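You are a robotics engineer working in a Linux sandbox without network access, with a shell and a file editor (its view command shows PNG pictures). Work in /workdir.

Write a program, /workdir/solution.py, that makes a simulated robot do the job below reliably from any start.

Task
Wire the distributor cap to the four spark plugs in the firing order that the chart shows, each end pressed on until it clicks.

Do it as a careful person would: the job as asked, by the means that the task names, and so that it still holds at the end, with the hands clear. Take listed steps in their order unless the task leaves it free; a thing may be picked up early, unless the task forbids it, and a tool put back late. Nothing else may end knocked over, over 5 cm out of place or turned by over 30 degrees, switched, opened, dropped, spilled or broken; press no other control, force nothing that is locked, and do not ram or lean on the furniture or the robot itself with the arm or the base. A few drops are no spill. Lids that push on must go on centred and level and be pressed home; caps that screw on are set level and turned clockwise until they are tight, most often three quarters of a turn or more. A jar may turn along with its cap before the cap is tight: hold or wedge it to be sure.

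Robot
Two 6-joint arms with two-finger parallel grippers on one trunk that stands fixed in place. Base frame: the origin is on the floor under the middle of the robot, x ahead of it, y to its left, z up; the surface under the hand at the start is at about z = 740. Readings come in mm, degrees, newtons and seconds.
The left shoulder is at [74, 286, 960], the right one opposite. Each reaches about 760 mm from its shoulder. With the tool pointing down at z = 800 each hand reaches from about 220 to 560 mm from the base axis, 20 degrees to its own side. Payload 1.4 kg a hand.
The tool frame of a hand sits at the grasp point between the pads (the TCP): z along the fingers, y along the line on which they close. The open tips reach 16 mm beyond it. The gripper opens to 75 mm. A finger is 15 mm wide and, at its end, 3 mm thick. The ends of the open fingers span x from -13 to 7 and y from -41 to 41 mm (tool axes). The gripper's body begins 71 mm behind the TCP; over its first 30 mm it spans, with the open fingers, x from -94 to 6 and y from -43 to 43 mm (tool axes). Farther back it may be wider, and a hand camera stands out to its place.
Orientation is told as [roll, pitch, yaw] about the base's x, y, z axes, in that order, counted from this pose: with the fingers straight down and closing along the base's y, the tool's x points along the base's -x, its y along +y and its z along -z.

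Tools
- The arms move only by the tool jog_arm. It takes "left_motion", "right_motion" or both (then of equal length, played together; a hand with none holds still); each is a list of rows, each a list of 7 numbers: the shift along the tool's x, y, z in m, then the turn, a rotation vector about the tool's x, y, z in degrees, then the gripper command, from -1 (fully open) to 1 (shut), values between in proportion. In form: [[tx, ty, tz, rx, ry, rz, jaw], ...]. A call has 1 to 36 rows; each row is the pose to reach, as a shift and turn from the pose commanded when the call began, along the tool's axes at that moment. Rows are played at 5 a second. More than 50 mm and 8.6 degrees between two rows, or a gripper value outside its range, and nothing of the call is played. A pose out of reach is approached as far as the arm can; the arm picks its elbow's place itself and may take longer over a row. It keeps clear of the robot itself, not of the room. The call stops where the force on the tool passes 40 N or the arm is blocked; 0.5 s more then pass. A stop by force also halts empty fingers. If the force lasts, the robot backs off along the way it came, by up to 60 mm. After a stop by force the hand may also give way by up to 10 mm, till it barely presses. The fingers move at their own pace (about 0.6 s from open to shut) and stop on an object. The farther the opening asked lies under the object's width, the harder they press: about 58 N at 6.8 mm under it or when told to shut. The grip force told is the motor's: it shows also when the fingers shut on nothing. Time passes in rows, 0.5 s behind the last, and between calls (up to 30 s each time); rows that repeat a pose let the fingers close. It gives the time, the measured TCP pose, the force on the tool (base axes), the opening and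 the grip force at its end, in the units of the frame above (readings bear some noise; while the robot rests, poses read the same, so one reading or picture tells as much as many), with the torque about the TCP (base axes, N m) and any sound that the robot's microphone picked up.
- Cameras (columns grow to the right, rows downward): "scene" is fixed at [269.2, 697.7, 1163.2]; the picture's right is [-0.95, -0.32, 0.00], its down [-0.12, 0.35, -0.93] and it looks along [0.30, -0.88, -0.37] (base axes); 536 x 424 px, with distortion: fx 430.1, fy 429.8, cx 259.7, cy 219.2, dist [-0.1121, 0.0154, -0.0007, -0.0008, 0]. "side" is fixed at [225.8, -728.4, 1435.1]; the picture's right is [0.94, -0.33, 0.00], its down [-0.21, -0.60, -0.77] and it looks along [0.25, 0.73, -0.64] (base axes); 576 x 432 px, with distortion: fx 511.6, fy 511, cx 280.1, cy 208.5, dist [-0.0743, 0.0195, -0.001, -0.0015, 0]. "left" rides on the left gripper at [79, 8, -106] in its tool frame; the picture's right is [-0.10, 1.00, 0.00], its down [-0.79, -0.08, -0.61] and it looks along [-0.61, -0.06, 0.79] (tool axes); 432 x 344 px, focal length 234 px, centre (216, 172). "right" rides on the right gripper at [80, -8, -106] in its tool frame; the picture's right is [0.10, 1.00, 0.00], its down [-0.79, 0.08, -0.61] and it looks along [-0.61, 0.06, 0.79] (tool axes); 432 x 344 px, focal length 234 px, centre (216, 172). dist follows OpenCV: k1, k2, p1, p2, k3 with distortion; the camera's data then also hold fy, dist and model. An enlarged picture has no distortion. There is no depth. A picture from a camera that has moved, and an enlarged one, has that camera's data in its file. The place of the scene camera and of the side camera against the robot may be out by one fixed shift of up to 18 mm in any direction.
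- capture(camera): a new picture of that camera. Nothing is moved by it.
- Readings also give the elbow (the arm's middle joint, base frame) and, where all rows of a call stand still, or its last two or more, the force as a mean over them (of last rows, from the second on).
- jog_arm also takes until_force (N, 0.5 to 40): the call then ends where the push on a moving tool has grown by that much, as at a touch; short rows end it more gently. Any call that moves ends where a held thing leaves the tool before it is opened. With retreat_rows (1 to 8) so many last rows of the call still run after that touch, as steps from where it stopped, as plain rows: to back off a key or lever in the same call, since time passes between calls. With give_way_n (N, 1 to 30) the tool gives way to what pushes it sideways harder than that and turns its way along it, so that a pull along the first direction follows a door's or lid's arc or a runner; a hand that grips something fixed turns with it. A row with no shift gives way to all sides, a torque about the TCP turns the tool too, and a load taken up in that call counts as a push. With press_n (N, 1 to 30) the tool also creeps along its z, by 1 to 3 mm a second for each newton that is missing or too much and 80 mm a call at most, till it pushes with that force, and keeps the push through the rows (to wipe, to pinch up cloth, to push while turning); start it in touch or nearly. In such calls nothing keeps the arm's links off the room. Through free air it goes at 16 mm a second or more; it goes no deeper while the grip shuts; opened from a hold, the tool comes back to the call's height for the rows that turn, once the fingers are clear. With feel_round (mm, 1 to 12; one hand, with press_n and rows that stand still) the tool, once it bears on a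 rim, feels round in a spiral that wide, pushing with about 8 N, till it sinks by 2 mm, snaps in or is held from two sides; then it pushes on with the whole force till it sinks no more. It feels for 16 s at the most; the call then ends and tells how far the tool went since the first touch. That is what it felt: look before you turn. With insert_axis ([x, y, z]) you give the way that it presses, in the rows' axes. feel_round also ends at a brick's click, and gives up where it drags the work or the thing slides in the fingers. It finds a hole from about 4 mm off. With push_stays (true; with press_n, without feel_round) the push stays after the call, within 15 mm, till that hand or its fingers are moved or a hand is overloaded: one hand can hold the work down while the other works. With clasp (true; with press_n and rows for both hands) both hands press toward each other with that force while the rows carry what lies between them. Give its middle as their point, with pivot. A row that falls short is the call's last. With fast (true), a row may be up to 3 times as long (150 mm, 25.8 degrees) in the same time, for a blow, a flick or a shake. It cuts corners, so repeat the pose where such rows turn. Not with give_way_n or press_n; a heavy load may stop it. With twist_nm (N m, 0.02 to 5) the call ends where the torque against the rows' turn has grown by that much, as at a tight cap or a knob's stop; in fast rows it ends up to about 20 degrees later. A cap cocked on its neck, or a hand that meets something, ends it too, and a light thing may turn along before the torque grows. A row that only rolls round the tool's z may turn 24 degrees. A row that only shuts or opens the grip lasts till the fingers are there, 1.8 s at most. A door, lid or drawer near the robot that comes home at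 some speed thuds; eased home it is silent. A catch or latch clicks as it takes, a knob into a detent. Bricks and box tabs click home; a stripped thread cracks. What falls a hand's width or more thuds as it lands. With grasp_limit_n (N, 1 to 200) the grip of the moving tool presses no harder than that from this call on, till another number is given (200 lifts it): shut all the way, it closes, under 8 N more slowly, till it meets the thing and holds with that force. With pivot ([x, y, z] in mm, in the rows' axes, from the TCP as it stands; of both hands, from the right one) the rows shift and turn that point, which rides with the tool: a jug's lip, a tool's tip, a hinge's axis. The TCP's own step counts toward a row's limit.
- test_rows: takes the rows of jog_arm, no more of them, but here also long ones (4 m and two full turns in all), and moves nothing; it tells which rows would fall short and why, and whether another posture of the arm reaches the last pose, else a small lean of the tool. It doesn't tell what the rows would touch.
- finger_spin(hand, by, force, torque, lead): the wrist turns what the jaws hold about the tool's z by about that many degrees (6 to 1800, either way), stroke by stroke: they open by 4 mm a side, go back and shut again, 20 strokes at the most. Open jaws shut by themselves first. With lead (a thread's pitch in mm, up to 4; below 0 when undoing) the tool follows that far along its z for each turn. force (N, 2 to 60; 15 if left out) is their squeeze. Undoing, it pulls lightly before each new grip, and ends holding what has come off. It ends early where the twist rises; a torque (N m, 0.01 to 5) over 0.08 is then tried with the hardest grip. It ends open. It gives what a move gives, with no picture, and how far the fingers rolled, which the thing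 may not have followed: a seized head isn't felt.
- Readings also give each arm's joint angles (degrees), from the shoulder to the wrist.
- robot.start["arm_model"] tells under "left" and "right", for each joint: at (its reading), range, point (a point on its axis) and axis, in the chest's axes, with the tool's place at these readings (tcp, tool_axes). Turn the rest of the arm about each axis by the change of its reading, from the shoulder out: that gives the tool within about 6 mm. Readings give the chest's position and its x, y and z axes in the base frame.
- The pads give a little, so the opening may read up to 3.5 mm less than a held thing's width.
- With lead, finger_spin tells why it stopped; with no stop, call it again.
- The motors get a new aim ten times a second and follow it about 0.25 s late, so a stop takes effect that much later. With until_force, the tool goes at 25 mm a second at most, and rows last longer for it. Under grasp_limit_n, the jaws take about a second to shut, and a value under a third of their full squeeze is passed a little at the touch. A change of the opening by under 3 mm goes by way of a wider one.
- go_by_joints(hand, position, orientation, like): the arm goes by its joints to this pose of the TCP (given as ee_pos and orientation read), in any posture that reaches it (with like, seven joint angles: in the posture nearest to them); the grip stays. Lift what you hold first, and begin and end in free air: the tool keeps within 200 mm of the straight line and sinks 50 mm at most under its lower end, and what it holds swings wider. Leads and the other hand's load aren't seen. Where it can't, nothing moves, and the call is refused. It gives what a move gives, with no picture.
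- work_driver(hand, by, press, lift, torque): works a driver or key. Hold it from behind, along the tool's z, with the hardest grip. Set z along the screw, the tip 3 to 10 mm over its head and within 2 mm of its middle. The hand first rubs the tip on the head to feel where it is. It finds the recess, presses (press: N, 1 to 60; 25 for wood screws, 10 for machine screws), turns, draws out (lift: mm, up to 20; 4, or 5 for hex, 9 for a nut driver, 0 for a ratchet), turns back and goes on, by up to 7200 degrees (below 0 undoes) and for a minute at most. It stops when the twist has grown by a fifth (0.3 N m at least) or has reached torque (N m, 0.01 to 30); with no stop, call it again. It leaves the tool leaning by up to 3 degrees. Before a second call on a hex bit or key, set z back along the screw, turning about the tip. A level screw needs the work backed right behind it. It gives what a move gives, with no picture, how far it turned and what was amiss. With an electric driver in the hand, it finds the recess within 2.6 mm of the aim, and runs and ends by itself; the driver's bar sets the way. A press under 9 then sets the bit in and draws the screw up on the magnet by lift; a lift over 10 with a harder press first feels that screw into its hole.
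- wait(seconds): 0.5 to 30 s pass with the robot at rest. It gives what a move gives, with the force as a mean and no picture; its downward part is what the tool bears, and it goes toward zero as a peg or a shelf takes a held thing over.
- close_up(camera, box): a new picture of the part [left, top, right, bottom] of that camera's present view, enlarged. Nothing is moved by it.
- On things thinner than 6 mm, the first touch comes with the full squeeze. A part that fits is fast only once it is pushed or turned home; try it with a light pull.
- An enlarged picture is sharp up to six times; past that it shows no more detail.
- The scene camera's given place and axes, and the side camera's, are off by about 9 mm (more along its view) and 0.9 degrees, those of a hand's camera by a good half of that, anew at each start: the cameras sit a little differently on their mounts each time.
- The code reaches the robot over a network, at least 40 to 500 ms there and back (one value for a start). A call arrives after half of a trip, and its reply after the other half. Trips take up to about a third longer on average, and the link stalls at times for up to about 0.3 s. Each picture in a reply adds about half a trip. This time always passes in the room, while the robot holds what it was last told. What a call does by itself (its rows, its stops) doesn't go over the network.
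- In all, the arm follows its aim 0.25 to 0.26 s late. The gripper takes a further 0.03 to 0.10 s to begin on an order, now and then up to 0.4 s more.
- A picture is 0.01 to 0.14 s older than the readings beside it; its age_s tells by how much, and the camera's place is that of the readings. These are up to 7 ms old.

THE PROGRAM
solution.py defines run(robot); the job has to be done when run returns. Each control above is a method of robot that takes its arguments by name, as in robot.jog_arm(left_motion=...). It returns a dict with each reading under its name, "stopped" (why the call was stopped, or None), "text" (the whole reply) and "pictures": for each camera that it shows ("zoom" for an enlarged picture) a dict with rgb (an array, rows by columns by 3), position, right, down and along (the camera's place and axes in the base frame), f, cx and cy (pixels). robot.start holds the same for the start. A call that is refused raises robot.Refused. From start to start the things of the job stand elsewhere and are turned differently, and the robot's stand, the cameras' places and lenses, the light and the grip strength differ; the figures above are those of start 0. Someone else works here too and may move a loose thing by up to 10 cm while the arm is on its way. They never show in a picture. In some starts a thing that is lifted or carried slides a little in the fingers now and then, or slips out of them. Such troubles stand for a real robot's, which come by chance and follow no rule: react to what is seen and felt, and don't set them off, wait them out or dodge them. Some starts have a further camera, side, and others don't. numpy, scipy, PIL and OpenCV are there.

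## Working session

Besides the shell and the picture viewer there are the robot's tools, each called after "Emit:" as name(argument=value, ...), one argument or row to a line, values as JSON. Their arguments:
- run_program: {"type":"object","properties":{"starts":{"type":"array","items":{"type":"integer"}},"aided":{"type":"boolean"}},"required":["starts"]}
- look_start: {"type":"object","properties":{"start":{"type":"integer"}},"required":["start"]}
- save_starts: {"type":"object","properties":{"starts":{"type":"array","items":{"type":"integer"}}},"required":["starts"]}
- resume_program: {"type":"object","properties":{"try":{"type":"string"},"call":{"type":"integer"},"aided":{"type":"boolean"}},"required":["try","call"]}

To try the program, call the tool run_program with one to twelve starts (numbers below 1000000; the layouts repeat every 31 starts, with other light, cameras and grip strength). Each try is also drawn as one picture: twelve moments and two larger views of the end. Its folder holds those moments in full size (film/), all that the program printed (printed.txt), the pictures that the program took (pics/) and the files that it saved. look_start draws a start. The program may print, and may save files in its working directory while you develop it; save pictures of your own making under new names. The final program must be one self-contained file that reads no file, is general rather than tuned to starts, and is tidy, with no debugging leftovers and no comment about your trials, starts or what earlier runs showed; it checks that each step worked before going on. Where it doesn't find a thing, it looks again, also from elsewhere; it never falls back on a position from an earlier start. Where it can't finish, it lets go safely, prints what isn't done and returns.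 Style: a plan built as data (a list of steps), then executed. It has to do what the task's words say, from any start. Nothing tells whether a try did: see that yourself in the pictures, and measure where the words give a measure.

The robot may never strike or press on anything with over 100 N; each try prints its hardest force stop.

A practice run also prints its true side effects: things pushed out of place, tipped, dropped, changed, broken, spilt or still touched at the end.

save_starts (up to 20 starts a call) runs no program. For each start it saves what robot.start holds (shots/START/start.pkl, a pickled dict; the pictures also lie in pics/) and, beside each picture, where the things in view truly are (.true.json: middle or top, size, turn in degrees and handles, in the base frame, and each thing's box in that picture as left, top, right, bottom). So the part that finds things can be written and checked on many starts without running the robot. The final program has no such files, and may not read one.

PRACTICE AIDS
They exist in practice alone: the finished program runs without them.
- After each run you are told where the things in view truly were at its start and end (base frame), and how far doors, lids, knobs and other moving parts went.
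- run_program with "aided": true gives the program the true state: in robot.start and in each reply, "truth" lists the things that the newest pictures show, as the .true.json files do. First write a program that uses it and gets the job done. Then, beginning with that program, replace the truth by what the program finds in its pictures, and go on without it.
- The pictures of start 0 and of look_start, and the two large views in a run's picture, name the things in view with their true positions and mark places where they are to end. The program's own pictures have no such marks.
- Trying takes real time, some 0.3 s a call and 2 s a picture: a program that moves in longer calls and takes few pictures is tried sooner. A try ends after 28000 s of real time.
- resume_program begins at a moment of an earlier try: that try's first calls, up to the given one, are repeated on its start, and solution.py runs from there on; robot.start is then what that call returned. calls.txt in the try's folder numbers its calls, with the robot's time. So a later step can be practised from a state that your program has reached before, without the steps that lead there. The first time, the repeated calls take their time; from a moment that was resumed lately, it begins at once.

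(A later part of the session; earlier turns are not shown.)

```bash
cd /workdir && cat dev/src/f_job.py | sed -n 1,290p
```

```text
# ---------------------------------------------------------------- the job

# Which hand sets an end of a cylinder's lead; the usual, least and greatest bearing of its fingers;
# and how far from the post it comes down, so as to miss the leads that are set.
Stance = namedtuple("Stance", "hand usual least greatest away")
STANCES = {1: {"black": Stance("right", 68, 40, 100, (0, 0)), "orange": Stance("left", -26, -76, 10, (0, 0))},
           3: {"black": Stance("left", -72, -100, -50, (10, 40)), "orange": Stance("right", 20, -10, 76, (-35, -10))},
           4: {"black": Stance("left", -86, -110, -50, (0, 0)), "orange": Stance("right", 20, -10, 80, (-35, -10))},
           2: {"black": Stance("right", 86, 50, 110, (0, -20)), "orange": Stance("left", -22, -48, 10, (-50, -5))}}
# Where a left hand looks at the board from: a place in the board's frame, pitch and yaw.
OUTLOOKS = [((-210, 130, 230), -10, -15), ((-170, 110, 190), -5, -45), ((-170, 70, 200), -45, -35)]
# Where a left hand looks for leads from, round by round: x, y from the cap, z and pitch.
SURVEYS = [[(260, 240, 980, 5), (400, 240, 980, 5)], [(250, 170, 1030, 10), (480, 260, 980, -10), (320, 320, 980, 5)]]
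# The slants at which a lying end may be gripped, with their costs: from a steep one it has to be taken anew.
TABLE_SLANTS = {62: 0, 70: 0.6, 78: 2.2, 84: 4.5, 90: 5, 93: 5.3, 97: 5.7, 105: 6.5, 118: 8}
CARRY_HEIGHT = 280
PASSING_GAP = {"black": 35, "orange": 70}
HELD_WIDTHS = (12, 19.5)
HANDY_SLANTS = {"black": (50, 86), "orange": (50, 79)}
ENTERED_DEPTH = {"black": 2.8, "orange": 4}
TILT_DOUBT = {"black": 8, "orange": 4}
MOST_TROUBLES = 15


def lying(end):
    """An end's frame turned about its axis so that its x points down."""
    return end_pose(place(end, MIDDLE), end[:3, 2])


def other_leg(kind, end):
    """The way from a lying end to the other end of its lead."""
    return np.cross(end[:3, 2], UP) * (1 if kind == "black" else -1)


def apart(end, other):
    return length(place(end, MIDDLE) - place(other, MIDDLE))


def handy(hold):
    """Whether an end is held so that it can be set upright on its post."""
    slant, height = angle_between(hold.end[:3, 2], -UP), inverse(hold.end)[2, 3]
    least, greatest = HANDY_SLANTS[hold.kind]
    return hold.end[0, 2] < 0 and least < slant < greatest and 12 < height < 36


class Job:
    """The steps of the job. Each checks its result and raises Trouble if it is amiss; each can be repeated."""

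    def __init__(self, robot):
        self.rig = Rig(robot)
        self.mover = Mover(self.rig)
        self.holds, self.wired = self.mover.holds, self.mover.wired
        self.boards = {}            # the board's pose as each hand saw it last
        self.bearings = {}
        self.ways = {}              # the way by which each hand has gone down to the board
        self.failed_picks = []      # ends that could not be picked up
        self.variants = {}          # the ways of holding the lead out that have not failed yet, for each hand

    def resting(self, hand):
        return tool_pose((290, 300 * SIDE[hand], 1010))

    def rest(self, hands=HANDS):
        self.mover.travel({hand: self.resting(hand) for hand in hands})

    def find_the_board(self):
        """Finds the board roughly by the fixed cameras, then exactly by each hand, which also calibrates it."""
        rig = self.rig
        fixed = [name for name in rig.robot.start["pictures"] if name not in HANDS]
        for cameras in (fixed, HANDS):
            pictures = [rig.call("capture", camera=name)["pictures"][name] for name in cameras]
            rough, score = find_board([View(picture, balance=white_balance(picture["rgb"])) for picture in pictures])
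            rig.forget(*rough)
            if score > 0.3:
                break
        else:
            raise Trouble("no camera shows the board")
        for hand in HANDS:
            rig.sight_fingers(hand, rig.look(hand))
        self.rest()
        for hand in HANDS[::-1]:
            seen = 0
            for at, pitch, yaw in OUTLOOKS:
                outlook = rig.board() @ tool_pose(np.multiply(at, (1, SIDE[hand], 1)), pitch, SIDE[hand] * yaw)
                if self.mover.leeway(hand, outlook) > 1:
                    self.mover.travel({hand: outlook})
                    seen += rig.sight_board(hand, [rig.look(hand)]) is not None
            self.rest([hand])
            if not seen:
                raise Trouble(f"the {hand} hand did not see the board")

    # ---- picking a lead up

    def survey(self, places):
        """The ends that lie about, as (kind, pose, how plainly it is seen)."""
        found, cap_y = [], self.rig.board()[1, 3]
        for x, y, z, pitch in places:
            self.mover.travel({hand: self.mover.first_in_reach(hand, [
                tool_pose((x - 20 * k, cap_y + SIDE[hand] * (y - 8 * k), z), pitch - 5 * k) for k in range(6)]) for hand in HANDS})
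            for hand in HANDS:
                view = self.rig.look(hand)
                found += [(kind, *end) for kind in KINDS for end in self.lying_ends(view, kind)]
        return found

    def loose(self, view, kind, end):
        """Whether what a view shows of an end is not one that is on its post already."""
        posts = [place(self.rig.board(), post_top(cylinder, kind) + 10 * UP) for cylinder in self.wired]
        return all(angle_between(place(end, MIDDLE) - view.pose[:3, 3], post - view.pose[:3, 3]) > 4 for post in posts)

    def lying_ends(self, view, kind):
        fits = [locate(ENDS[kind], view, end, doubt_of(end, view, 3, 6, 6))
                for end in spot_lying(view, kind) if self.loose(view, kind, end)]
        return [(lying(end), support) for end, support in fits if support > 0.55]

    def grip_on_table(self, cylinder, kind, end):
        """The best way to grip a lying end for a cylinder, as its cost and the tool's pose in the end's frame."""
        hand, slants = STANCES[cylinder][kind].hand, np.array(list(TABLE_SLANTS))
        grips = np.array([grip(slant) @ frame(turn(UP, spin)) for spin in (0, 180) for slant in slants])
        tools = shift(np.array([0, 30, 60])[:, None, None] * UP) @ shift(-5.5 * end[:3, 0]) @ end @ grips
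        _, centres, radii = self.mover.balls(hand, self.mover.posture(hand, tools)[0], 45)
        gaps = (self.mover.distance(centres, SOLIDS[2:], FIRING_ORDER[:FIRING_ORDER.index(cylinder)]) - radii).min((0, -1))
        lack = 4 * np.maximum(3 - self.mover.leeway(hand, tools).min(0), 0) + np.maximum(8 - gaps, 0)
        costs = np.r_[list(TABLE_SLANTS.values()), slants / 10 + 4] + lack
        return costs.min(), grips[costs.argmin()]

    def effort(self, cylinder, kind, end, support):
        """How hard it would be to lift a cylinder's lead by this end."""
        across = max(-SIDE[STANCES[cylinder][kind].hand] * place(inverse(self.rig.board()) @ end, MIDDLE)[1], 0)
        tried = sum(apart(end, other) < 25 for other in self.failed_picks)
        return self.grip_on_table(cylinder, kind, end)[0] + 3 * (kind == "black") + across / 20 + 4 * tried + 20 * max(0.7 - support, 0)

    def choose_end(self, cylinder):
        """The end to lift. The leads are dealt out to this cylinder and the later ones so that none is hard to pick up."""
        remaining, ends = FIRING_ORDER[FIRING_ORDER.index(cylinder):], []
        for places in SURVEYS:
            ends += self.survey(places)
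            if min([self.effort(cylinder, *seen) for seen in ends], default=np.inf) < 15:
                break
        efforts = np.array([[self.effort(number, *seen) for number in remaining] for seen in ends]).reshape(-1, len(remaining))
        if efforts[:, 0].min(initial=np.inf) > 60:
            raise Trouble("no loose lead was found within reach")
        between_legs = np.array([place(end, MIDDLE) + 23 * other_leg(kind, end) for kind, end, _ in ends])
        labels = (length(between_legs[:, None] - between_legs) < 30).argmax(1)
        leads = [np.flatnonzero(labels == label) for label in np.unique(labels)]
        costs = np.array([efforts[lead].min(0) for lead in leads])
        costs = np.c_[(costs[:, :1] + 8) ** 2 - 1e6, (np.minimum(costs[:, 1:], 50) + 8) ** 2]
        lead = leads[linear_sum_assignment(costs.T)[1][0]]
        return ends[lead[efforts[lead, 0].argmin()]][:2]

    def pick_up(self, cylinder):
        if self.holds:
            return
        rig = self.rig
        kind, end = self.choose_end(cylinder)
        hand = STANCES[cylinder][kind].hand
        self.failed_picks.append(end)
        self.variants = {holder: list(VARIANTS) for holder in HANDS}
        rig.openings[hand] = OPENING
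        tool = end @ self.grip_on_table(cylinder, kind, end)[1]
        above = self.mover.first_in_reach(hand, [shift(rise * UP) @ tool for rise in (110, 90, 70)])
        self.mover.travel({hand: above, OTHER[hand]: self.resting(OTHER[hand])})
        view = rig.look(hand)
        ends = [seen for seen, _ in self.lying_ends(view, kind) if apart(seen, end) < 40]
        if not ends:
            raise Trouble(f"the {kind} end is no longer where it was seen")
        end = min(ends, key=partial(apart, end))
        cost, hold = self.grip_on_table(cylinder, kind, end)
        if cost > 35:
            raise Trouble(f"there is no room to grip the {kind} end")
        left, right = room_beside(view, end)
        rig.openings[hand] = left + right
        hold = shift((-5.5, (left - right) / 2, 0)) @ hold
        rig.move({hand: shift(35 * UP) @ end @ hold}, within=3)
        end = self.look_closely(hand, kind, end)
        rig.move({hand: shift(10 * UP) @ end @ hold}, within=1.5)
        rig.move({hand: end @ hold}, pace=8, touching=True)
        self.shut_on(hand, kind, end, other_leg(kind, end))
        self.failed_picks.pop()
        self.lift(hand)

    def look_closely(self, hand, kind, end):
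        """Finds an end anew near its last place, or a little farther off if it has moved."""
        def near(guess):
            view = self.rig.zoom(hand, place(guess, MIDDLE), 2.3)
            return measure(ENDS, kind, view, guess, doubt_of(guess, view, 6, 10, TILT_DOUBT[kind]))

        fits, middle = [near(end)], place(end, MIDDLE)
        if fits[0][1] < 0.65:
            view = self.rig.look(hand)
            spots = spot_lying(view, kind) if middle[2] < TABLE + 40 else spot_hanging(view, kind, middle)
            fits += [near(shift(place(spotted, MIDDLE) - middle) @ end) for spotted in spots if apart(spotted, end) < 45]
        end, support = max(fits, key=lambda found: found[1])
        if support < 0.5:
            raise Trouble(f"the {kind} end is not seen well from close by")
        return lying(end)

    def shut_on(self, hand, kind, end, beside):
        to_tool = inverse(self.rig.tool(hand))
        self.rig.set_jaws({hand: 0})
        self.holds[hand] = Hold(kind, centred(to_tool @ end), rotate(to_tool, beside))
        self.check_holds()

    def lost(self):
        return [hand for hand in self.holds if not HELD_WIDTHS[0] < self.rig.width(hand) < HELD_WIDTHS[1]]

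    def check_holds(self):
        for hand in self.lost():
            raise Trouble(f"the {hand} hand does not hold the {self.holds[hand].kind} end")

    def lift(self, hand):
        """Lifts a lying end and tips it up, so that the lead leaves the table without being dragged."""
        rig, held = self.rig, self.holds[hand].end
        end = rig.tool(hand) @ held
        ahead = unit(end[:3, 2] * [1, 1, 0])
        rig.move({hand: self.mover.first_in_reach(hand, [shift(70 * UP + far * ahead) @ rig.tool(hand) for far in (15, 0)])}, pace=20)
        ends = [frame(turn(np.cross(ahead, UP), tip) @ end[:3, :3], end[:3, 3] + 230 * UP + far * ahead)
                for tip in (45, 30, 15, 0) for far in (70, 35, 0)]
        rig.move({hand: self.mover.first_in_reach(hand, ends @ inverse(held), 5)}, pace=25)
        self.check_holds()

    # ---- getting an end into each hand

    def share(self, cylinder):
        """The free hand takes the hanging end; a hand whose grip is unfit for the board takes its end anew."""
        for _ in range(4):
            awkward = [hand for hand, hold in self.holds.items() if not (handy(hold) and self.choose_bearing(cylinder, hold.kind))]
            if len(self.holds) == 2 and not awkward:
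                return
            if len(self.holds) == 2:
                self.open_and_leave(awkward[:1])
                self.retire(awkward[0])
            holder, = self.holds
            variant = self.next_variant(holder)
            self.take_hanging_end(holder, *self.present(holder, variant))
            self.variants[holder].insert(0, variant)
        raise Trouble("the lead was not gripped well")

    def next_variant(self, holder):
        """The next way of holding the lead out that there is room for; without one, the lead is laid down."""
        self.holds[holder], self.rig.openings[OTHER[holder]] = self.holds[holder]._replace(miss=np.zeros((2, 3))), 55
        while self.variants[holder]:
            variant = self.variants[holder].pop(0)
            if self.mover.meeting(holder, variant)[-1] < 2.5:
                return variant
        self.lay_down()
        raise Trouble("the hanging end could not be taken, so the lead was laid down")

    def present(self, holder, variant):
        """Holds the lead out to the free hand; returns the hanging end and the bearing and slant to take it at."""
        rig, taker, hold = self.rig, OTHER[holder], self.holds[holder]
        meeting, holding, taking, cost = self.mover.meeting(holder, variant)
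        self.mover.travel({holder: holding}, pace=30)
        for _ in range(3):
            self.mover.travel({holder: holding, taker: taking @ back(110)}, pace=30)
            rig.call("wait", seconds=1.2)
            self.check_holds()
            end, tool = self.find_hanging_end(holder), rig.tool(holder)
            miss = np.array([place(end, MIDDLE), end[:3, 2]]) - hanging_end(tool, hold)
            self.holds[holder] = hold._replace(miss=miss @ level(tool @ hold.end)[:3, :3])
            before, (meeting, holding, taking, cost) = meeting, self.mover.meeting(holder, variant, meeting)
            if cost > 5:
                raise Trouble("there is no room to take the hanging end")
            if length(meeting[:5] - before[:5]) < 15:
                break
        return end, meeting[4] + meeting[5], meeting[6]

    def take_hanging_end(self, holder, end, bearing, slant):
        """Comes up to the hanging end in stages; the longer it dodges, the less exactly it has to sit."""
        rig, taker, kind = self.rig, OTHER[holder], OTHER[self.holds[holder].kind]
        rig.openings[taker] = 46
        for distance, slack in ((80, 0), (40, 0), (0, 0), (0, 0.5), (0, 1)):
            rig.move({taker: grip_in_air(place(end, MIDDLE), end[:3, 2], bearing, slant) @ back(distance)}, pace=18)
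            end = self.look_closely(taker, kind, end)
            held = inverse(rig.tool(taker)) @ end
            errors = np.r_[place(held, MIDDLE), angle_between(held[:3, 2], -UP) - slant]
            if (np.abs(errors) < np.array([6, 11, 5, 4]) + slack * np.array([2, 3, 6, 6])).all():
                break
        else:
            raise Trouble(f"the hanging {kind} end did not come between the fingers")
        across = np.cross(end[:3, 2], (rig.tool(holder) - end)[:3, 3])
        self.shut_on(taker, kind, end, unit(np.cross(across, end[:3, 2])))

    def find_hanging_end(self, holder):
        """The pose of the hanging end, from both hands' cameras or, failing that, from one."""
        tool, hold = self.rig.tool(holder), self.holds[holder]
        kind, expected, sightings = OTHER[hold.kind], hanging_end(tool, hold)[0], []
        for hand in HANDS:
            view = self.rig.look(hand)
            fits = [locate(ENDS[kind], view, end, doubt_of(end, view, 4, 30, 10))
                    for end in spot_hanging(view, kind, expected) if self.loose(view, kind, end)]
            sightings.append([(view.pose[:3, 3], end, support) for end, support in fits
```

```bash
cd /workdir && cat dev/src/f_job.py | sed -n 290,540p
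```

```text
            sightings.append([(view.pose[:3, 3], end, support) for end, support in fits
                              if support > 0.4 and length(place(end, MIDDLE) - expected) < 130])
        pairs = [(one[2] + other[2], *triangulate(*one[:2], *other[:2])) for one in sightings[0] for other in sightings[1]]
        pairs = [(support - miss / 30, end) for support, end, miss in pairs if miss < 25]
        if pairs:
            return max(pairs, key=lambda pair: pair[0])[1]
        eye, end, support = max(sum(sightings, []), key=lambda sighting: sighting[2], default=(None, None, 0))
        if support < 0.55:
            raise Trouble(f"the hanging {kind} end was not seen")
        normal = unit(np.cross(place(end, MIDDLE) - eye, end[:3, 2]))
        axis = hanging_end(tool, hold._replace(miss=np.zeros((2, 3))))[1]
        return end_pose(place(end, MIDDLE), unit(axis - normal * dot(normal, axis)))

    def open_and_leave(self, hands):
        rig = self.rig
        for hand in hands:
            self.holds.pop(hand, None)
        rig.set_jaws(dict.fromkeys(hands, 34))
        if any(rig.width(hand) < 24 for hand in hands):
            rig.set_jaws(dict.fromkeys(hands, 40))
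        rig.move({hand: self.mover.first_in_reach(hand, [rig.tool(hand) @ back(far) for far in (50, 44, 38, 32)])
                  for hand in hands}, pace=18, touching=True)

    def retire(self, hand):
        """Draws an empty hand back from the lead that the other holds, and takes it to its resting place."""
        backs = [self.rig.tool(hand) @ back(far) for far in (70, 50, 30, 0)]
        self.rig.move({hand: self.mover.first_in_reach(hand, backs)}, pace=20, touching=True)
        self.rest([hand])

    # ---- setting its ends

    def over_post(self, cylinder, kind, gap, aside=(0, 0)):
        """The tool's pose that holds an end upright, `gap` mm over its post and `aside` from it in the end's axes."""
        hand = STANCES[cylinder][kind].hand
        post = self.boards.get(hand, self.rig.board()) @ frame(turn(UP, self.bearings[kind]), post_top(cylinder, kind))
        return post @ shift((*aside, gap)) @ inverse(self.holds[hand].end)

    def tip(self, cylinder, kind):
        """Where a held end's tip is, from the top of its post and in the axes of `over_post`."""
        hand = STANCES[cylinder][kind].hand
        held = self.holds[hand].end
        return (inverse(self.over_post(cylinder, kind, 0) @ held) @ self.rig.tool(hand) @ held)[:3, 3]

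    def way_down(self, cylinder, kind):
        """Tool poses that lead down beside the leads that are set, and then in over the post."""
        away = shift(rotate(self.rig.board(), (*STANCES[cylinder][kind].away, 0)))
        high, low = (self.over_post(cylinder, kind, gap) for gap in (CARRY_HEIGHT - POST_TOP[kind], PASSING_GAP[kind]))
        return [away @ high, away @ low, low]

    def choose_bearing(self, cylinder, kind):
        """Turns a hand's stance so that the arm has room to move and to press; tells whether there is such room."""
        hand, usual, least, greatest, _ = STANCES[cylinder][kind]
        self.bearings[kind] = bearings = np.arange(least, greatest + 1, 2)
        tools = np.array([*self.way_down(cylinder, kind), self.over_post(cylinder, kind, -SEATED_DEPTH[kind])])
        leeways, (forces, gaps) = self.mover.leeway(hand, tools).min(0), self.mover.force_for(hand, tools[-1], 22)
        best = np.argmax(np.minimum(leeways, 10) + np.minimum(gaps, 5) - 1.5 * length(forces[:, :2]) - np.abs(bearings - usual) / 8)
        self.bearings[kind] = bearings[best]
        return leeways[best] > -5 and gaps[best] > -12

    def carry(self, cylinder):
        ways = {stance.hand: self.way_down(cylinder, kind) for kind, stance in STANCES[cylinder].items()}
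        self.mover.travel({hand: way[0] for hand, way in ways.items()}, pace=28)
        self.check_holds()
        self.ways = ways
        for stage in (1, 2):
            self.rig.move({hand: way[stage] for hand, way in ways.items()}, pace=22)
        self.rig.move({stance.hand: self.over_post(cylinder, kind, 25) for kind, stance in STANCES[cylinder].items()}, pace=18)
        self.check_holds()

    def line_up(self, cylinder, kind):
        """Measures the board and the held end in the same pictures."""
        rig, hand = self.rig, STANCES[cylinder][kind].hand
        hold = self.holds[hand]
        views = [rig.look(hand), rig.zoom(hand, place(rig.tool(hand) @ hold.end, (0, 0, 12)), 2.2)]
        board = rig.sight_board(hand, views, self.wired)
        if board is not None:
            self.boards[hand] = board
        if hand not in self.boards:
            raise Trouble("the board was not recognised from close by")
        end, support = measure(HELD_ENDS, kind, views[1], rig.tool(hand) @ hold.end, scatter_of(4, 0.8, 3, 2.5, 7, 0.01))
        if support < 0.3:
            raise Trouble(f"the {kind} end is not seen in the {hand} hand")
        self.holds[hand] = hold._replace(end=inverse(rig.tool(hand)) @ end)
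        if not handy(self.holds[hand]):
            raise Trouble(f"the {kind} end sits badly in the {hand} hand")

    def on_post(self, cylinder, kind, least, most):
        """Whether a held end is in line with its post and has gone onto it by between `least` and `most`."""
        tip = self.tip(cylinder, kind)
        return length(tip[:2]) < 5.5 and least < -tip[2] < most

    def enter(self, cylinder, kind):
        """Lowers an end until it has sunk onto its post; where it rests on the rim, tries a little aside."""
        rig, hand = self.rig, STANCES[cylinder][kind].hand
        gaps, pushes = np.array([(3, 0), (2, 0), (1, 0), (0, 0.5), (-2, 1), (-4, 2), (-5, 3), (-6, 4), (-6, 4), (-6, 4)]).T
        for aside in ((0, 0), (0, 0), (2.5, 0), (-2.5, 0), (5, 0), (-5, 0)):
            rig.move({hand: self.over_post(cylinder, kind, 6, aside)}, pace=8, within=3)
            self.line_up(cylinder, kind)
            if length(self.tip(cylinder, kind)[:2] - aside) > 4:
                continue
            path = np.array([self.over_post(cylinder, kind, gap, aside) for gap in gaps])
            rig.play({hand: path}, -pushes[:, None] * UP, touching=True)
            self.check_holds()
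            if self.on_post(cylinder, kind, ENTERED_DEPTH[kind], SEATED_DEPTH[kind] + 2):
                return
        raise Trouble(f"the {kind} end did not find its post")

    def press(self, cylinder, kind):
        """Presses an end until it clicks, rocking it if need be; one that was not heard must be home and bear a light pull."""
        rig, hand, depth = self.rig, STANCES[cylinder][kind].hand, SEATED_DEPTH[kind]
        if not self.on_post(cylinder, kind, 1, depth + 2):
            self.enter(cylinder, kind)
        held, aside = self.holds[hand].end, self.tip(cylinder, kind)[:2]
        for push, lean in ((19, 0), (24, -7), (24, 7), (29, 0)):
            home = self.over_post(cylinder, kind, -depth, aside) @ held @ frame(turn(Y_AXIS, lean)) @ inverse(held)
            forces = np.array([0.5, 1, 1, 1])[:, None] * self.mover.force_for(hand, home, push)[0]
            heard = rig.play({hand: np.array([home] * 4)}, forces, touching=True)
            heard += rig.play({hand: np.array([home] * 2)}, touching=True)
            if "snap" in heard:
                return
        rig.play({hand: np.array([home] * 4)}, 4 * UP, touching=True)
        if not self.on_post(cylinder, kind, depth - 2.5, depth + 2.5):
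            raise Trouble(f"the {kind} end did not click")
        rig.play({hand: np.array([home] * 2)}, touching=True)

    def let_go(self, cylinder):
        if cylinder not in self.wired:
            self.wired.append(cylinder)
            self.open_and_leave(HANDS)
        self.withdraw()

    def withdraw(self):
        """Takes the hands up from the board the way they came; empty ones keep back from the posts."""
        ways, self.ways, self.boards = self.ways, {}, {}
        for stage in (2, 1, 0) if ways else ():
            goals = {hand: way[stage] if hand in self.holds else self.mover.first_in_reach(hand, [way[stage] @ back(far) for far in (40, 20, 0)])
                     for hand, way in ways.items()}
            self.rig.move(goals, pace=25, touching=True)

    def rise(self, hands, height):
        """Takes hands straight up to a height over the table, or as far as they reach."""
        rig, shares = self.rig, np.array([1, 0.8, 0.6, 0.4, 0.2])[:, None]
        rig.move({hand: self.mover.first_in_reach(hand, shift(shares * max(TABLE + height - rig.tool(hand)[2, 3], 0) * UP) @ rig.tool(hand), 0)
                  for hand in hands}, pace=25, touching=True)

    # ---- when something goes wrong

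    def pull_off(self, hand):
        """Draws a held end up off its post, no harder than is needed."""
        rig, hold = self.rig, self.holds[hand]
        tool = rig.tool(hand)
        for pull in (5, 10, 15, 20, 25):
            if (rig.tool(hand) @ hold.end)[2, 3] > rig.board()[2, 3] + POST_TOP[hold.kind] + 2:
                return
            rig.play({hand: np.array([tool] * 4)}, pull * UP, touching=True)

    def recover(self):
        """Opens hands that have lost their end, and brings the lead and the hands back into free air."""
        rig, lost = self.rig, self.lost()
        for hand in lost:
            del self.holds[hand]
        if lost:
            rig.set_jaws(dict.fromkeys(lost, 45))
        if self.ways:
            for hand in self.holds:
                self.pull_off(hand)
            self.withdraw()
        if len(self.holds) == 1:
            self.retire(OTHER[next(iter(self.holds))])
        self.rise(self.holds or HANDS, 330 if self.holds else 230)

    def lay_down(self):
        """Puts a held lead back on the table beside the board."""
        rig, hand = self.rig, next(iter(self.holds))
        if OTHER[hand] in self.holds:
            self.open_and_leave([OTHER[hand]])
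        held, at = self.holds[hand].end, np.array([310, rig.board()[1, 3] + 230 * SIDE[hand], TABLE + 24])
        ends = end_pose(at, turn(UP, [0, 30, -30, 60, -60]) @ X_AXIS)
        down = self.mover.first_in_reach(hand, ends @ inverse(held))
        self.mover.travel({hand: shift(200 * UP) @ down, OTHER[hand]: self.resting(OTHER[hand])})
        rig.move({hand: down}, pace=20, touching=True)
        if self.holds[hand].kind == "black":
            self.failed_picks.append(down @ held)
        self.open_and_leave([hand])
        self.rise([hand], 230)

    def give_up(self):
        """Lays a held lead down, lets go and takes the hands away, as far as each of these can be done."""
        with suppress(Trouble):
            self.recover()
        with suppress(Trouble):
            if self.holds:
                self.lay_down()
        with suppress(Trouble):
            self.holds.clear()
            self.rig.set_jaws(dict.fromkeys(HANDS, OPENING))
            self.rest()


Step = namedtuple("Step", "action cylinder kind", defaults=[None, None])


def make_plan():
    """The job as a list of steps."""
    plan = [Step("find_the_board")]
    for cylinder in FIRING_ORDER:
        plan += [Step(action, cylinder) for action in ("pick_up", "share", "carry")]
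        plan += [Step(action, cylinder, kind) for action in ("line_up", "enter", "press") for kind in KINDS]
        plan += [Step("let_go", cylinder)]
    return plan + [Step("rest")]


def execute(job, plan):
    """Does the steps in turn. After trouble it goes back to the first step for that cylinder."""
    at, upset, troubles = 0, False, Counter()
    while at < len(plan):
        step = plan[at]
        try:
            if upset:
                job.recover()
            getattr(job, step.action)(*(argument for argument in step[1:] if argument))
            at, upset = at + 1, False
        except Trouble as trouble:
            print(" ".join(str(part) for part in step if part) + f": {trouble}")
            upset, troubles[step.cylinder] = True, troubles[step.cylinder] + 1
            if troubles[step.cylinder] > MOST_TROUBLES:
                raise
            while at and step.cylinder and step.action != "let_go" and plan[at - 1].cylinder == step.cylinder:
                at -= 1


def run(robot):
    job = Job(robot)
    try:
        execute(job, make_plan())
    except Trouble:
        job.give_up()
    missing = [str(cylinder) for cylinder in FIRING_ORDER if cylinder not in job.wired]
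    print("Not wired: cylinder " + ", ".join(missing) if missing else "All four leads are on.")
```

```bash
cd /workdir && cat dev/src/d_robot.py
```

```text
# ---------------------------------------------------------------- the robot

JOINTS = [0, 1, 3, 4, 5, 6]
STIFFNESS = np.array([80, 80, 80, 11, 10, 10.0])    # N m per radian
OPENING = 75.0
MOST_ROWS, LONGEST_STRIDE = 36, 41
NO_FORCE = np.zeros(3)


def strides_of(poses):
    """The sizes of the steps between poses, a degree counting as 5 mm."""
    return np.array([max(length(step[:3]), 5 * length(step[3:])) for step in map(step_of, inverse(poses[:-1]) @ poses[1:])])


def between(start, goal, shares):
    """Poses on the straight way from one pose to another."""
    step, shares = step_of(inverse(start) @ goal), np.asarray(shares)
    return start @ frame(turn(step[3:], shares), shares[..., None] * step[:3])


class Chain:
    """The joints of one arm: a swivel, three parallel hinges and a wrist of two joints."""

    def __init__(self, model, chest):
        self.home = np.array(model["at"])[JOINTS]
        self.limits = np.array(model["range"])[JOINTS]
        self.points = np.array(model["point"])[JOINTS] + chest
        self.axes = unit(np.array(model["axis"])[JOINTS])
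        self.tool = frame(squared_up(model["tool_axes"]), np.add(model["tcp"], chest))
        self.wrist = self.points[5] + self.axes[5] * dot(self.axes[5], self.points[4] - self.points[5])
        self.crook = angle_about(self.axes[2], *np.diff(self.points[1:4], axis=0))
        self.limits[2, 0] = self.home[2] - self.crook + 15

    def joint(self, k, change):
        rotation = turn(self.axes[k], change)
        return frame(rotation, self.points[k] - rotation @ self.points[k])

    def forward(self, angles):
        """The tool's pose, and a point and the direction of each joint's axis."""
        pose, points, axes = np.eye(4), [], []
        for k in range(6):
            pose = pose @ self.joint(k, angles[..., k] - self.home[k])
            points.append(place(pose, self.points[k]))
            axes.append(rotate(pose, self.axes[k]))
        return pose @ self.tool, np.stack(points, -2), np.stack(axes, -2)

    def solve(self, goal):
        """The joint angles that reach `goal`, limits aside; the arm is stretched where it is too far."""
        (base, shoulder, elbow, hinge), (swivel, across, _, _, tilt, roll) = self.points[:4], self.axes
        motion = goal @ inverse(self.tool)
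        first = angle_about(swivel, self.wrist - base, place(motion, self.wrist) - base)
        motion = self.joint(0, -first) @ motion
        new_roll = rotate(motion, roll)
        new_tilt = unit(np.cross(across, new_roll)) * np.sign(tilt @ np.cross(across, roll))
        total = angle_about(across, tilt, new_tilt)
        fifth = angle_about(new_tilt, across, new_roll) - angle_about(tilt, across, roll)
        reach = place(motion, self.wrist) + turn(across, total) @ (hinge - self.wrist) - shoulder
        upper, lower = elbow - shoulder, hinge - elbow
        cosine = (dot(reach, reach) - upper @ upper - lower @ lower) / (2 * length(upper) * length(lower))
        third = np.degrees(np.arccos(np.clip(cosine, -1, 1))) - self.crook
        second = angle_about(across, upper + turn(across, third) @ lower, reach)
        sixth = angle_about(new_roll, new_tilt, rotate(motion, tilt))
        return (self.home + np.stack([first, second, third, total - second - third, fifth, sixth], -1) + 180) % 360 - 180

    def loads(self, angles):
        """The torque of the arm's weight on each joint, in N m."""
        tool, points, axes = self.forward(angles)
        elbow, hinge, wrist = (points[..., k, :] for k in (2, 3, 4))
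        masses = [(elbow, 1.2, 2), ((elbow + hinge) / 2, 0.5, 3), (hinge, 0.4, 3), (wrist, 0.4, 4),
                  (place(tool, (-40, 0, -110)), 0.9, 6)]
        return sum(0.00981 * mass * dot(axes, np.cross(UP, centre[..., None, :] - points)) * (np.arange(6) < carriers)
                   for centre, mass, carriers in masses)

    def give(self, angles, force):
        """By how much the joints must be aimed past `angles` for the tool to push with `force`."""
        tool, points, axes = self.forward(angles)
        levers = np.cross(axes, tool[..., None, :3, 3] - points) / 1000
        return np.degrees(dot(levers, force[..., None, :]) / STIFFNESS)


class Rig:
    """Moves the arms and takes pictures, and learns from those how the arms differ from their readings.

    `state` holds the board's x, y, z and yaw, then for each arm the errors of its joints' readings,
    the joints' give under load and the step from the told to the true place of its camera.
    """

    ARM_DOUBT = [2.6] * 6 + [0.01, 0.2, 0.2, 0.5, 0.5, 0.5] + [4.5, 3, 5, 0.6, 0.6, 0.6]
    FIRST_DOUBT = scatter_of(15, 15, 1.5, 2, *ARM_DOUBT * 2)
    PLAY = scatter_of(1.3, 1.3, 1.3, 0.4, 0.4, 0.4)

    def __init__(self, robot):
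        self.robot, self.reading = robot, robot.start
        chest, pictures = np.array(robot.start["chest position"]), robot.start["pictures"]
        self.chains = {h: Chain(robot.start["arm_model"][h], chest) for h in HANDS}
        self.mounts = {h: inverse(self.told(h)) @ View(pictures[h]).pose for h in HANDS}
        self.balances = {h: white_balance(pictures[h]["rgb"]) for h in HANDS}
        self.openings = dict.fromkeys(HANDS, OPENING)
        self.aims = {}
        self.own = {"left": slice(4, 22), "right": slice(22, 40)}
        self.state = self.doubt = None

    def forget(self, x, y, yaw):
        """Begins anew from a rough place of the board."""
        self.state = np.r_[x, y, TABLE, yaw, np.zeros(36)]
        self.doubt = self.FIRST_DOUBT
        for hand in HANDS:
            self.state[self.own[hand]][9:12] = 0.4

    def call(self, name, **arguments):
        try:
            reply = getattr(self.robot, name)(**arguments)
        except self.robot.Refused as refusal:
            raise Trouble(f"{name} was refused: {refusal}")
        if "left_ee_pos" in reply:
            self.reading = reply
        return reply

    def told(self, hand):
        roll, pitch, yaw = self.reading[hand + "_orientation"]
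        return tool_pose(self.reading[hand + "_ee_pos"], pitch, yaw, roll)

    def width(self, hand):
        return self.reading[hand + "_width"]

    def board(self, state=None):
        x, y, z, yaw = (self.state if state is None else state)[:4]
        return frame(turn(UP, yaw), (x, y, z))

    def mount(self, hand, state=None):
        return self.mounts[hand] @ nudge((self.state if state is None else state)[self.own[hand]][12:])

    def bend(self, hand, angles, state=None):
        """By how much the true joint angles exceed those read."""
        own = (self.state if state is None else state)[self.own[hand]]
        return own[:6] + own[6:12] * self.chains[hand].loads(angles)

    def angles(self, hand, state=None):
        """The true joint angles, as far as known."""
        read = self.chains[hand].solve(self.told(hand))
        return read + self.bend(hand, read, state)

    def tool(self, hand, state=None):
        return self.chains[hand].forward(self.angles(hand, state))[0]

    def aim(self, hand, angles, force=NO_FORCE):
        """The joint angles to command so that the arm takes true `angles` and pushes with `force`."""
        return angles - self.bend(hand, angles - self.bend(hand, angles)) + self.chains[hand].give(angles, force)

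    def play(self, paths, forces=NO_FORCE, touching=False):
        """Takes the tools through true poses, one a row, pushing with `forces`; returns what was heard.

        After a move that ends `touching` something, the next one starts from where this one aimed.
        """
        aims, commands = {}, {}
        for hand, path in paths.items():
            chain = self.chains[hand]
            aims[hand] = np.vstack([chain.solve(self.aims.pop(hand, self.told(hand))),
                                    np.clip(self.aim(hand, chain.solve(path), forces), *(chain.limits + (1, -1)).T)])
        strides = np.max([strides_of(self.chains[hand].forward(aim)[0]) for hand, aim in aims.items()], 0)
        counts = np.ceil(strides / LONGEST_STRIDE + 1e-6).astype(int)
        marks = np.concatenate([[0]] + [k + np.arange(1, count + 1) / count for k, count in enumerate(counts)])
        for hand, aim in aims.items():
            angles = np.array([np.interp(marks, np.arange(len(aim)), column) for column in aim.T]).T
            commands[hand] = self.chains[hand].forward(angles)[0]
        heard = ""
        for first in range(0, len(marks) - 1, MOST_ROWS):
            part = {hand: poses[first:first + MOST_ROWS + 1] for hand, poses in commands.items()}
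            reply = self.call("jog_arm", **{hand + "_motion": self.rows(hand, poses) for hand, poses in part.items()})
            heard += reply.get("heard", "")
            short = re.search(r"out of reach.*?\(row (\d+): (.*?); short by ([\d.]+) mm", reply["text"])
            if reply["stopped"] or short:
                break
        if not touching and (reply["stopped"] or short and first + int(short[1]) < len(marks) - 2):
            raise Trouble(reply["stopped"] or short[2])
        for hand, poses in part.items() if touching and not reply["stopped"] else ():
            self.aims[hand] = poses[-1]
            if short:
                before, asked = poses[int(short[1]) - 1:][:2]
                self.aims[hand] = between(asked, before, ramp(float(short[3]), 0, length((asked - before)[:3, 3]) + 0.1))
        return heard

    def rows(self, hand, poses):
        """The rows that lead from the first of some poses through the others."""
        steps = map(step_of, inverse(poses[0]) @ poses[1:])
        return [[*(step[:3] / 1000).tolist(), *step[3:].tolist(), 1 - 2 * self.openings[hand] / OPENING] for step in steps]

    def follow(self, ways, pace=36.0, touching=False):
        """Takes the tools along ways, at `pace` mm a row. `way(shares)` gives true poses for shares from 0 to 1."""
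        shares = np.linspace(0, 1, 41)
        gone = np.r_[0, np.cumsum(np.max([strides_of(way(shares)) for way in ways.values()], 0) + 1e-6)]
        marks = np.interp(np.linspace(0, gone[-1], int(gone[-1] / pace) + 2)[1:], gone, shares)
        self.play({hand: way(np.r_[marks, 1]) for hand, way in ways.items()}, touching=touching)

    def move(self, goals, pace=30.0, within=None, touching=False):
        """Moves the tools straight to true poses; with `within`, corrects until they are that near."""
        for _ in range(3):
            self.follow({hand: partial(between, self.tool(hand), goal) for hand, goal in goals.items()}, pace, touching)
            if within is None or all(length((self.tool(h) - goal)[:3, 3]) < within for h, goal in goals.items()):
                break

    def set_jaws(self, openings):
        self.openings.update(openings)
        self.play({hand: np.array([self.tool(hand)] * 2) for hand in openings})

    def view(self, hand, picture):
        return View(picture, self.tool(hand) @ self.mount(hand), self.balances[hand])

    def look(self, hand):
        return self.view(hand, self.call("capture", camera=hand)["pictures"][hand])

    def zoom(self, hand, point, times):
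        """An enlarged view round a point."""
        whole = self.view(hand, self.robot.start["pictures"][hand])
        half = whole.size / (2 * times)
        centre = np.clip(whole.project(point), half, whole.size - half)
        box = np.r_[centre - half, centre + half].round().astype(int).tolist()
        return self.view(hand, self.call("close_up", camera=hand, box=box)["pictures"]["zoom"])

    def sight(self, hand, views, shape, pose_at, play, enough):
        """Finds a known shape in a hand's views and learns from it; returns its pose as that hand sees it.

        A poor fit casts doubt on what was learnt before, so that the next search is wider.
        """
        def seen_at(state):
            return inverse(self.tool(hand, state) @ self.mount(hand, state)) @ pose_at(state)

        expected = seen_at(self.state)
        slopes = np.zeros((6, len(self.state)))
        for k in np.r_[:4, self.own[hand]]:
            slopes[:, k] = step_of(seen_at(self.state + 0.01 * np.eye(len(self.state))[k]) @ inverse(expected)) / 0.01
        scatter = slopes @ self.doubt @ slopes.T + play
        moved = stepping(views[0].pose @ expected, views[0].pose)
        blur = np.clip(np.sqrt(np.diag(scatter)[3:].max()) * 5, 5, 20)
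        step = search(shape, moved, views[0], scatter, np.r_[np.geomspace(blur, 2, int(4 + blur / 3)), 2])
        step, left, support = max((fit(shape, moved, views[:1], scatter, reaches, step)
                                   for reaches in ((4, 3, 2), (16, 12, 9, 6, 4, 3, 2))), key=lambda found: found[2])
        if len(views) > 1:
            step, left, support = fit(shape, moved, views, scatter, (6, 4, 3, 2, 2), step)
        pose = None
        if support > enough and step @ np.linalg.solve(scatter, step) < 40:
            gain = self.doubt @ slopes.T @ np.linalg.inv(scatter)
            self.state = self.state + gain @ step
            self.doubt = self.doubt - gain @ (scatter - left) @ gain.T
            for view in views:
                view.pose = self.tool(hand) @ self.mount(hand)
            pose = views[0].pose @ nudge(step) @ expected
        if pose is None or support < 0.4:
            self.doubt = self.doubt + 0.1 * self.FIRST_DOUBT
        return pose

    def sight_fingers(self, hand, view):
        play = scatter_of(0.3, 0.3, 0.3, 0.1, 0.1, 0.1)
        return self.sight(hand, [view], Fingers(), lambda state: self.tool(hand, state), play, 0.6)

    def sight_board(self, hand, views, wired=(), enough=0.25):
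        return self.sight(hand, views, board_shape(wired), self.board, self.PLAY, enough)
```

```bash
cd /workdir && cat dev/src/b_vision.py
```

```text
# ---------------------------------------------------------------- pictures and shapes

def likeness(rgb, colour):
    """How well each pixel matches a named colour, from 0 to 1."""
    r, g, b = (rgb[..., k] + 3 for k in range(3))
    top, low = np.maximum(np.maximum(r, g), b), np.minimum(np.minimum(r, g), b)
    purity, hue = (top - low) / top, (g - b) / np.maximum(r - b, 1)
    if colour == "red":
        return ramp(r / g, 1.35, 1.7) * ramp(hue, 0.3, 0.2) * ramp(r, 14, 24)
    if colour == "orange":
        return ramp(r / g, 1.4, 1.7) * ramp(hue, 0.12, 0.2) * ramp(purity, 0.65, 0.77) * ramp(r, 25, 40)
    if colour == "orange dimmed":
        return np.maximum(likeness(rgb, "orange"), 0.5 * ramp(r / g, 1.55, 1.8) * ramp(r, 12, 20))
    if colour == "orange shaded":
        return np.maximum(likeness(rgb, "orange dimmed"), ramp(top, 60, 40))
    if colour == "yellow":
        return ramp(r / g, 1.55, 1.4) * ramp(g / b, 2.0, 2.7) * ramp(r, 12, 22)
    if colour == "blue":
        return ramp(b / r, 1.3, 1.8) * ramp(b, 18, 30)
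    if colour == "white":
        return ramp(purity, 0.28, 0.16) * ramp(top, 60, 90)
    if colour == "black":
        return ramp(top, 85, 60) * ramp(top - low, 26, 14)
    if colour == "grey":
        return ramp(top, 130, 95) * ramp(purity, 0.4, 0.25)
    if colour == "brass":
        return ramp(r / b, 1.3, 1.7)
    return np.ones_like(r)


def white_balance(rgb):
    """Gains that give the table, which fills much of the picture, its known colour."""
    r, g, b = (rgb[..., k] + 1.0 for k in range(3))
    table = (r > 60) & (r / g > 0.93) & (r / g < 1.3) & (g / b > 1.15) & (g / b < 1.6)
    return np.array([128, 117, 88]) / np.median(rgb[table], 0) if table.mean() > 0.05 else np.ones(3)


class View:
    """A picture with its lens; `pose` takes camera axes to the world."""

    def __init__(self, picture, pose=None, balance=1.0):
        rgb = cv2.GaussianBlur(picture["rgb"].astype(np.float32) * np.float32(balance), (0, 0), 0.7)
        self.glare = cv2.GaussianBlur(ramp(np.float32(picture["rgb"].min(2)), 205, 225), (0, 0), min(picture["f"] / 30, 20))
        self.rgb = np.maximum(rgb - 40 * self.glare[..., None], 0)
        self.size = np.array(self.rgb.shape[1::-1])
        self.focal = np.array([picture["f"], picture.get("fy", picture["f"])])
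        self.centre = np.array([picture["cx"], picture["cy"]]) - 0.5
        self.dist = np.array(picture.get("dist", np.zeros(5)), float)
        told = frame(squared_up([picture[k] for k in ("right", "down", "along")]), picture["position"])
        self.pose = told if pose is None else pose

    def project(self, points):
        local = (points - self.pose[:3, 3]) @ self.pose[:3, :3]
        flat = local[..., :2] / np.maximum(local[..., 2:], 1e-3)
        r2 = np.minimum((flat ** 2).sum(-1, keepdims=True), 2)
        return flat * (1 + self.dist[0] * r2 + self.dist[1] * r2 ** 2) * self.focal + self.centre

    def rays(self, pixels):
        flat = seen = (np.asarray(pixels, float) - self.centre) / self.focal
        for _ in range(4 if self.dist.any() else 0):
            r2 = (flat ** 2).sum(-1, keepdims=True)
            flat = seen / (1 + self.dist[0] * r2 + self.dist[1] * r2 ** 2)
        return np.concatenate([flat, np.ones_like(flat[..., :1])], -1) @ self.pose[:3, :3].T

    def shows(self, pixels, margin=0):
        return ((pixels >= margin) & (pixels <= self.size - 1 - margin)).all(-1)

    def colours(self, pixels):
        table = np.clip(pixels, -9, 9999).astype(np.float32).reshape(-1, pixels.shape[-2], 2)
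        found = cv2.remap(self.rgb, table, None, cv2.INTER_LINEAR, borderMode=cv2.BORDER_REPLICATE)
        return found.reshape(pixels.shape[:-1] + (3,))

    def read(self, image, pixels):
        """The values of an image of this view's size at pixels; zero outside."""
        column, row = np.moveaxis(np.clip(pixels + 0.5, 0, self.size - 1).astype(int), -1, 0)
        return image[row, column] * self.shows(pixels)

    def edge_profile(self, pixels, normals, colours, reach):
        """Along each normal, pixel by pixel, how much it looks like the border of that colour."""
        steps = np.arange(-reach - 4, reach + 5)
        line = pixels[:, None] + steps[:, None] * normals[:, None]
        rgb = self.colours(line)
        tone = rgb ** 0.75
        slope = np.linalg.norm(tone[:, 2:] - tone[:, :-2], axis=-1)
        match = np.zeros(rgb.shape[:2])
        for colour in set(colours):
            match[colours == colour] = likeness(rgb[colours == colour], colour)
        inner = np.max([match[:, 2:-6], match[:, 1:-7], match[:, :-8]], 0)
        outer = np.minimum(match[:, 6:-2], match[:, 7:-1])
        cable = likeness(rgb, "yellow")
        cable[np.isin(colours, ("brass", "yellow", "orange dimmed"))] = 0
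        clear = 1 - np.maximum(cable[:, 2:-6], cable[:, 6:-2])
        before, here, after = slope[:, 2:-4], slope[:, 3:-3], slope[:, 4:-2]
        peak = (here >= before) & (here > after) & self.shows(line[:, 4:-4], 2)
        score = peak * ramp(here, 0.7, 2.5) * (here / (here + 3)) * inner * (1 - 0.6 * outer) * clear
        exact = steps[4:-4] + 0.5 * (after - before) / np.maximum(2 * here - before - after, 1e-3)
        return score, exact


class Shape:
    """A rigid body made of upright cone sections and boxes, each of one colour.

    A piece whose colour begins with a dash hides what is behind it, but its own outline is not used.
    """

    def __init__(self, turned, boxes=()):
        cones = [(colour, (x, y, z0, z1, r0, r1)) for colour, (x, y), profile in turned
                 for (z0, r0), (z1, r1) in zip(profile, profile[1:]) if z1 > z0]
        self.cones = np.array([c for _, c in cones], float).reshape(-1, 6)
        self.boxes = np.array([b for _, *b in boxes], float).reshape(-1, 2, 3)
        names = [c for c, _ in cones] + [b[0] for b in boxes] + ["-none"]
        self.colours = np.array([name.lstrip("-") for name in names])
        self.outlined = self.colours == names
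        self.paints = np.array([colour.split()[0] for colour in self.colours])

    def hit(self, eye, rays):
        """Index of the piece that each ray meets first, or -1."""
        x, y, z0, z1, r0, r1 = self.cones.T
        dx, dy, dz = (rays[:, k:k + 1] + 1e-9 for k in range(3))
        ox, oy, taper = eye[0] - x, eye[1] - y, (r1 - r0) / (z1 - z0)
        radius = r0 + taper * (eye[2] - z0)
        a = dx ** 2 + dy ** 2 - (taper * dz) ** 2
        b = ox * dx + oy * dy - radius * taper * dz
        root = b ** 2 - a * (ox ** 2 + oy ** 2 - radius ** 2)
        t = (-b - np.sqrt(np.maximum(root, 0))) / a
        z = eye[2] + t * dz
        depth = np.where((root > 0) & (t > 0) & (z > z0) & (z < z1), t, np.inf)
        for level, r in ((z0, r0), (z1, r1)):
            t = (level - eye[2]) / dz
            depth = np.minimum(depth, np.where((t > 0) & (np.hypot(ox + t * dx, oy + t * dy) < r), t, np.inf))
        t = (self.boxes - eye) / (rays[:, None, None] + 1e-9)
        enter, leave = t.min(2).max(-1), t.max(2).min(-1)
        depth = np.c_[depth, np.where((enter < leave) & (enter > 0), enter, np.inf)]
        return np.where(np.isfinite(depth.min(1)), depth.argmin(1), -1)

    def curves(self, eye, gap):
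        """Points, tangents and pieces of all curves that may show as an outline from `eye`."""
        found = []

        def line(piece, a, b):
            count = int(np.linalg.norm(b - a) / (gap * np.linalg.norm((a + b) / 2 - eye)) + 0.5)
            along = (np.arange(count)[:, None] + 0.5) / max(count, 1)
            found.append((a + along * (b - a), np.tile(unit(b - a), (count, 1)), np.full(count, piece)))

        for piece, (x, y, z0, z1, r0, r1) in enumerate(self.cones):
            for z, r in ((z0, r0), (z1, r1)):
                count = int(2 * np.pi * r / (gap * np.linalg.norm(eye - (x, y, z)))) + 1
                angle = np.arange(count) * 2 * np.pi / count
                cos, sin, zero = np.cos(angle), np.sin(angle), np.zeros(count)
                found.append((np.c_[x + r * cos, y + r * sin, z + zero], np.c_[-sin, cos, zero], np.full(count, piece)))
            graze = (r0 + (r1 - r0) * (eye[2] - z0) / (z1 - z0)) / np.hypot(eye[0] - x, eye[1] - y)
            for side in (-1, 1) if abs(graze) < 1 else ():
                angle = np.arctan2(eye[1] - y, eye[0] - x) + side * np.arccos(graze)
                out = np.array([np.cos(angle), np.sin(angle), 0])
                line(piece, (x, y, z0) + r0 * out, (x, y, z1) + r1 * out)
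        for piece, box in enumerate(self.boxes, len(self.cones)):
            for corner in np.ndindex(2, 2, 2):
                for axis in np.flatnonzero(np.array(corner) == 0):
                    line(piece, box[corner, (0, 1, 2)], box[corner + (np.arange(3) == axis), (0, 1, 2)])
        return [np.concatenate(part) for part in zip(*found)]

    def outline(self, view, pose, spacing=5):
        """Visible outline points in the shape's frame, their outward picture normals and colours."""
        back = inverse(pose)
        eye = place(back, view.pose[:3, 3])
        points, tangents, pieces = self.curves(eye, spacing / view.focal[0])
        pixels = view.project(place(pose, points))
        along = view.project(place(pose, points + 0.2 * tangents)) - pixels
        scale = 0.2 * view.focal[0] / np.linalg.norm(points - eye, axis=1)
        keep = view.shows(pixels, 3) & (np.linalg.norm(along, axis=1) > 0.3 * scale)
        keep &= self.outlined[pieces]
        points, pieces, pixels = points[keep], pieces[keep], pixels[keep]
        normals = unit(along[keep]) @ np.array([[0, 1], [-1, 0]])
        one, other = (self.hit(eye, view.rays(pixels + s * normals) @ back[:3, :3].T) for s in (-0.3, 0.3))
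        inward = (one == pieces) & (self.paints[other] != self.paints[pieces])
        outward = (other == pieces) & (self.paints[one] != self.paints[pieces])
        on_cable = self.colours[np.where(inward, other, one)] == "yellow"
        normals[inward == on_cable] *= -1
        keep = inward | outward
        return points[keep], normals[keep], np.where(on_cable, "yellow", self.colours[pieces])[keep]


def match_edges(view, world, normals, colours, reach):
    """For outline points, the offset in pixels to the likeliest edge and how much it counts."""
    score, exact = view.edge_profile(view.project(world), normals, colours, reach)
    best = (score * np.exp(-0.5 * (exact / (0.8 * reach)) ** 2)).argmax(1)
    rows = np.arange(len(best))
    return exact[rows, best], ramp(score[rows, best], 0.05, 0.4)


def fit(shape, moved, views, scatter, reaches, step=np.zeros(6)):
    """Fits a shape's outline to views. `moved(step)` is its pose, `scatter` the prior covariance of the step.

    Returns the step, its covariance and the share of the outline that lies on edges.
    """
    prior = np.linalg.inv(scatter)
    for reach in reaches:
        terms = []
        for view in views:
            points, normals, colours = shape.outline(view, moved(step))
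            if len(points):
                world = place(moved(step), points)
                offset, weight = match_edges(view, world, normals, colours, reach)
                terms.append((view, points, normals, (view.project(world) * normals).sum(1) + offset, weight))
        if not terms:
            return step, scatter, 0.0
        found = np.concatenate([t[4] for t in terms])

        def misses(by):
            at = moved(by)
            return np.concatenate([(v.project(place(at, p)) * n).sum(1) - goal for v, p, n, goal, _ in terms])

        for width in (0.5, 0.35, 0.25, 0.2):
            miss = misses(step)
            slopes = np.array([(misses(step + 0.01 * e) - miss) / 0.01 for e in np.eye(6)]).T
            noise = max(0.6, width * reach)
            weight = found / (1 + (miss / noise) ** 2) ** 2 / (2 * noise) ** 2
            certainty = slopes.T @ (slopes * weight[:, None]) + prior
            step = step - np.linalg.solve(certainty, slopes.T @ (weight * miss) + prior @ step)
    return step, np.linalg.inv(certainty), (found * (np.abs(misses(step)) < 1.2)).mean()


def search(shape, moved, view, scatter, blurs):
    """Rough placing of a shape: random steps, narrowed to those whose outline parts the colours best."""
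    chance = np.random.default_rng(0)
    mean, spread, prior = np.zeros(6), 1.7 * scatter, np.linalg.inv(scatter)
    likes = {colour: likeness(view.rgb, colour) for colour in set(shape.colours) - {"other", "metal", "none"}}
    for blur in blurs:
        trials = chance.multivariate_normal(mean, spread, 800)
        points, normals, colours = shape.outline(view, moved(mean), 7)
        pixels = view.project(place(moved(mean), points))
        slopes = np.array([view.project(place(moved(mean + 0.1 * e), points)) - pixels for e in np.eye(6)]) / 0.1
        at = pixels + np.tensordot(trials - mean, slopes, 1)
        score, count = np.zeros(len(trials)), 1
        for colour in likes.keys() & set(colours):
            own, soft = colours == colour, cv2.GaussianBlur(likes[colour], (0, 0), 0.6 * blur)
            inner, outer = (cv2.remap(soft, (at[:, own] + s * normals[own]).astype(np.float32), None,
                                      cv2.INTER_LINEAR, borderMode=cv2.BORDER_REPLICATE) for s in (-blur, blur))
            score, count = score + (inner - outer).sum(1), count + own.sum()
        best = trials[np.argsort(0.002 * (trials @ prior * trials).sum(1) - score / count)[:40]]
        mean, spread = best.mean(0), 1.5 * np.cov(best.T) + 0.0004 * scatter
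    return mean


def stepping(pose, pivot):
    """The poses that `pose` takes when steps are made in the axes of `pivot`."""
    rest = inverse(pivot) @ pose
    return lambda step: pivot @ nudge(step) @ rest
```

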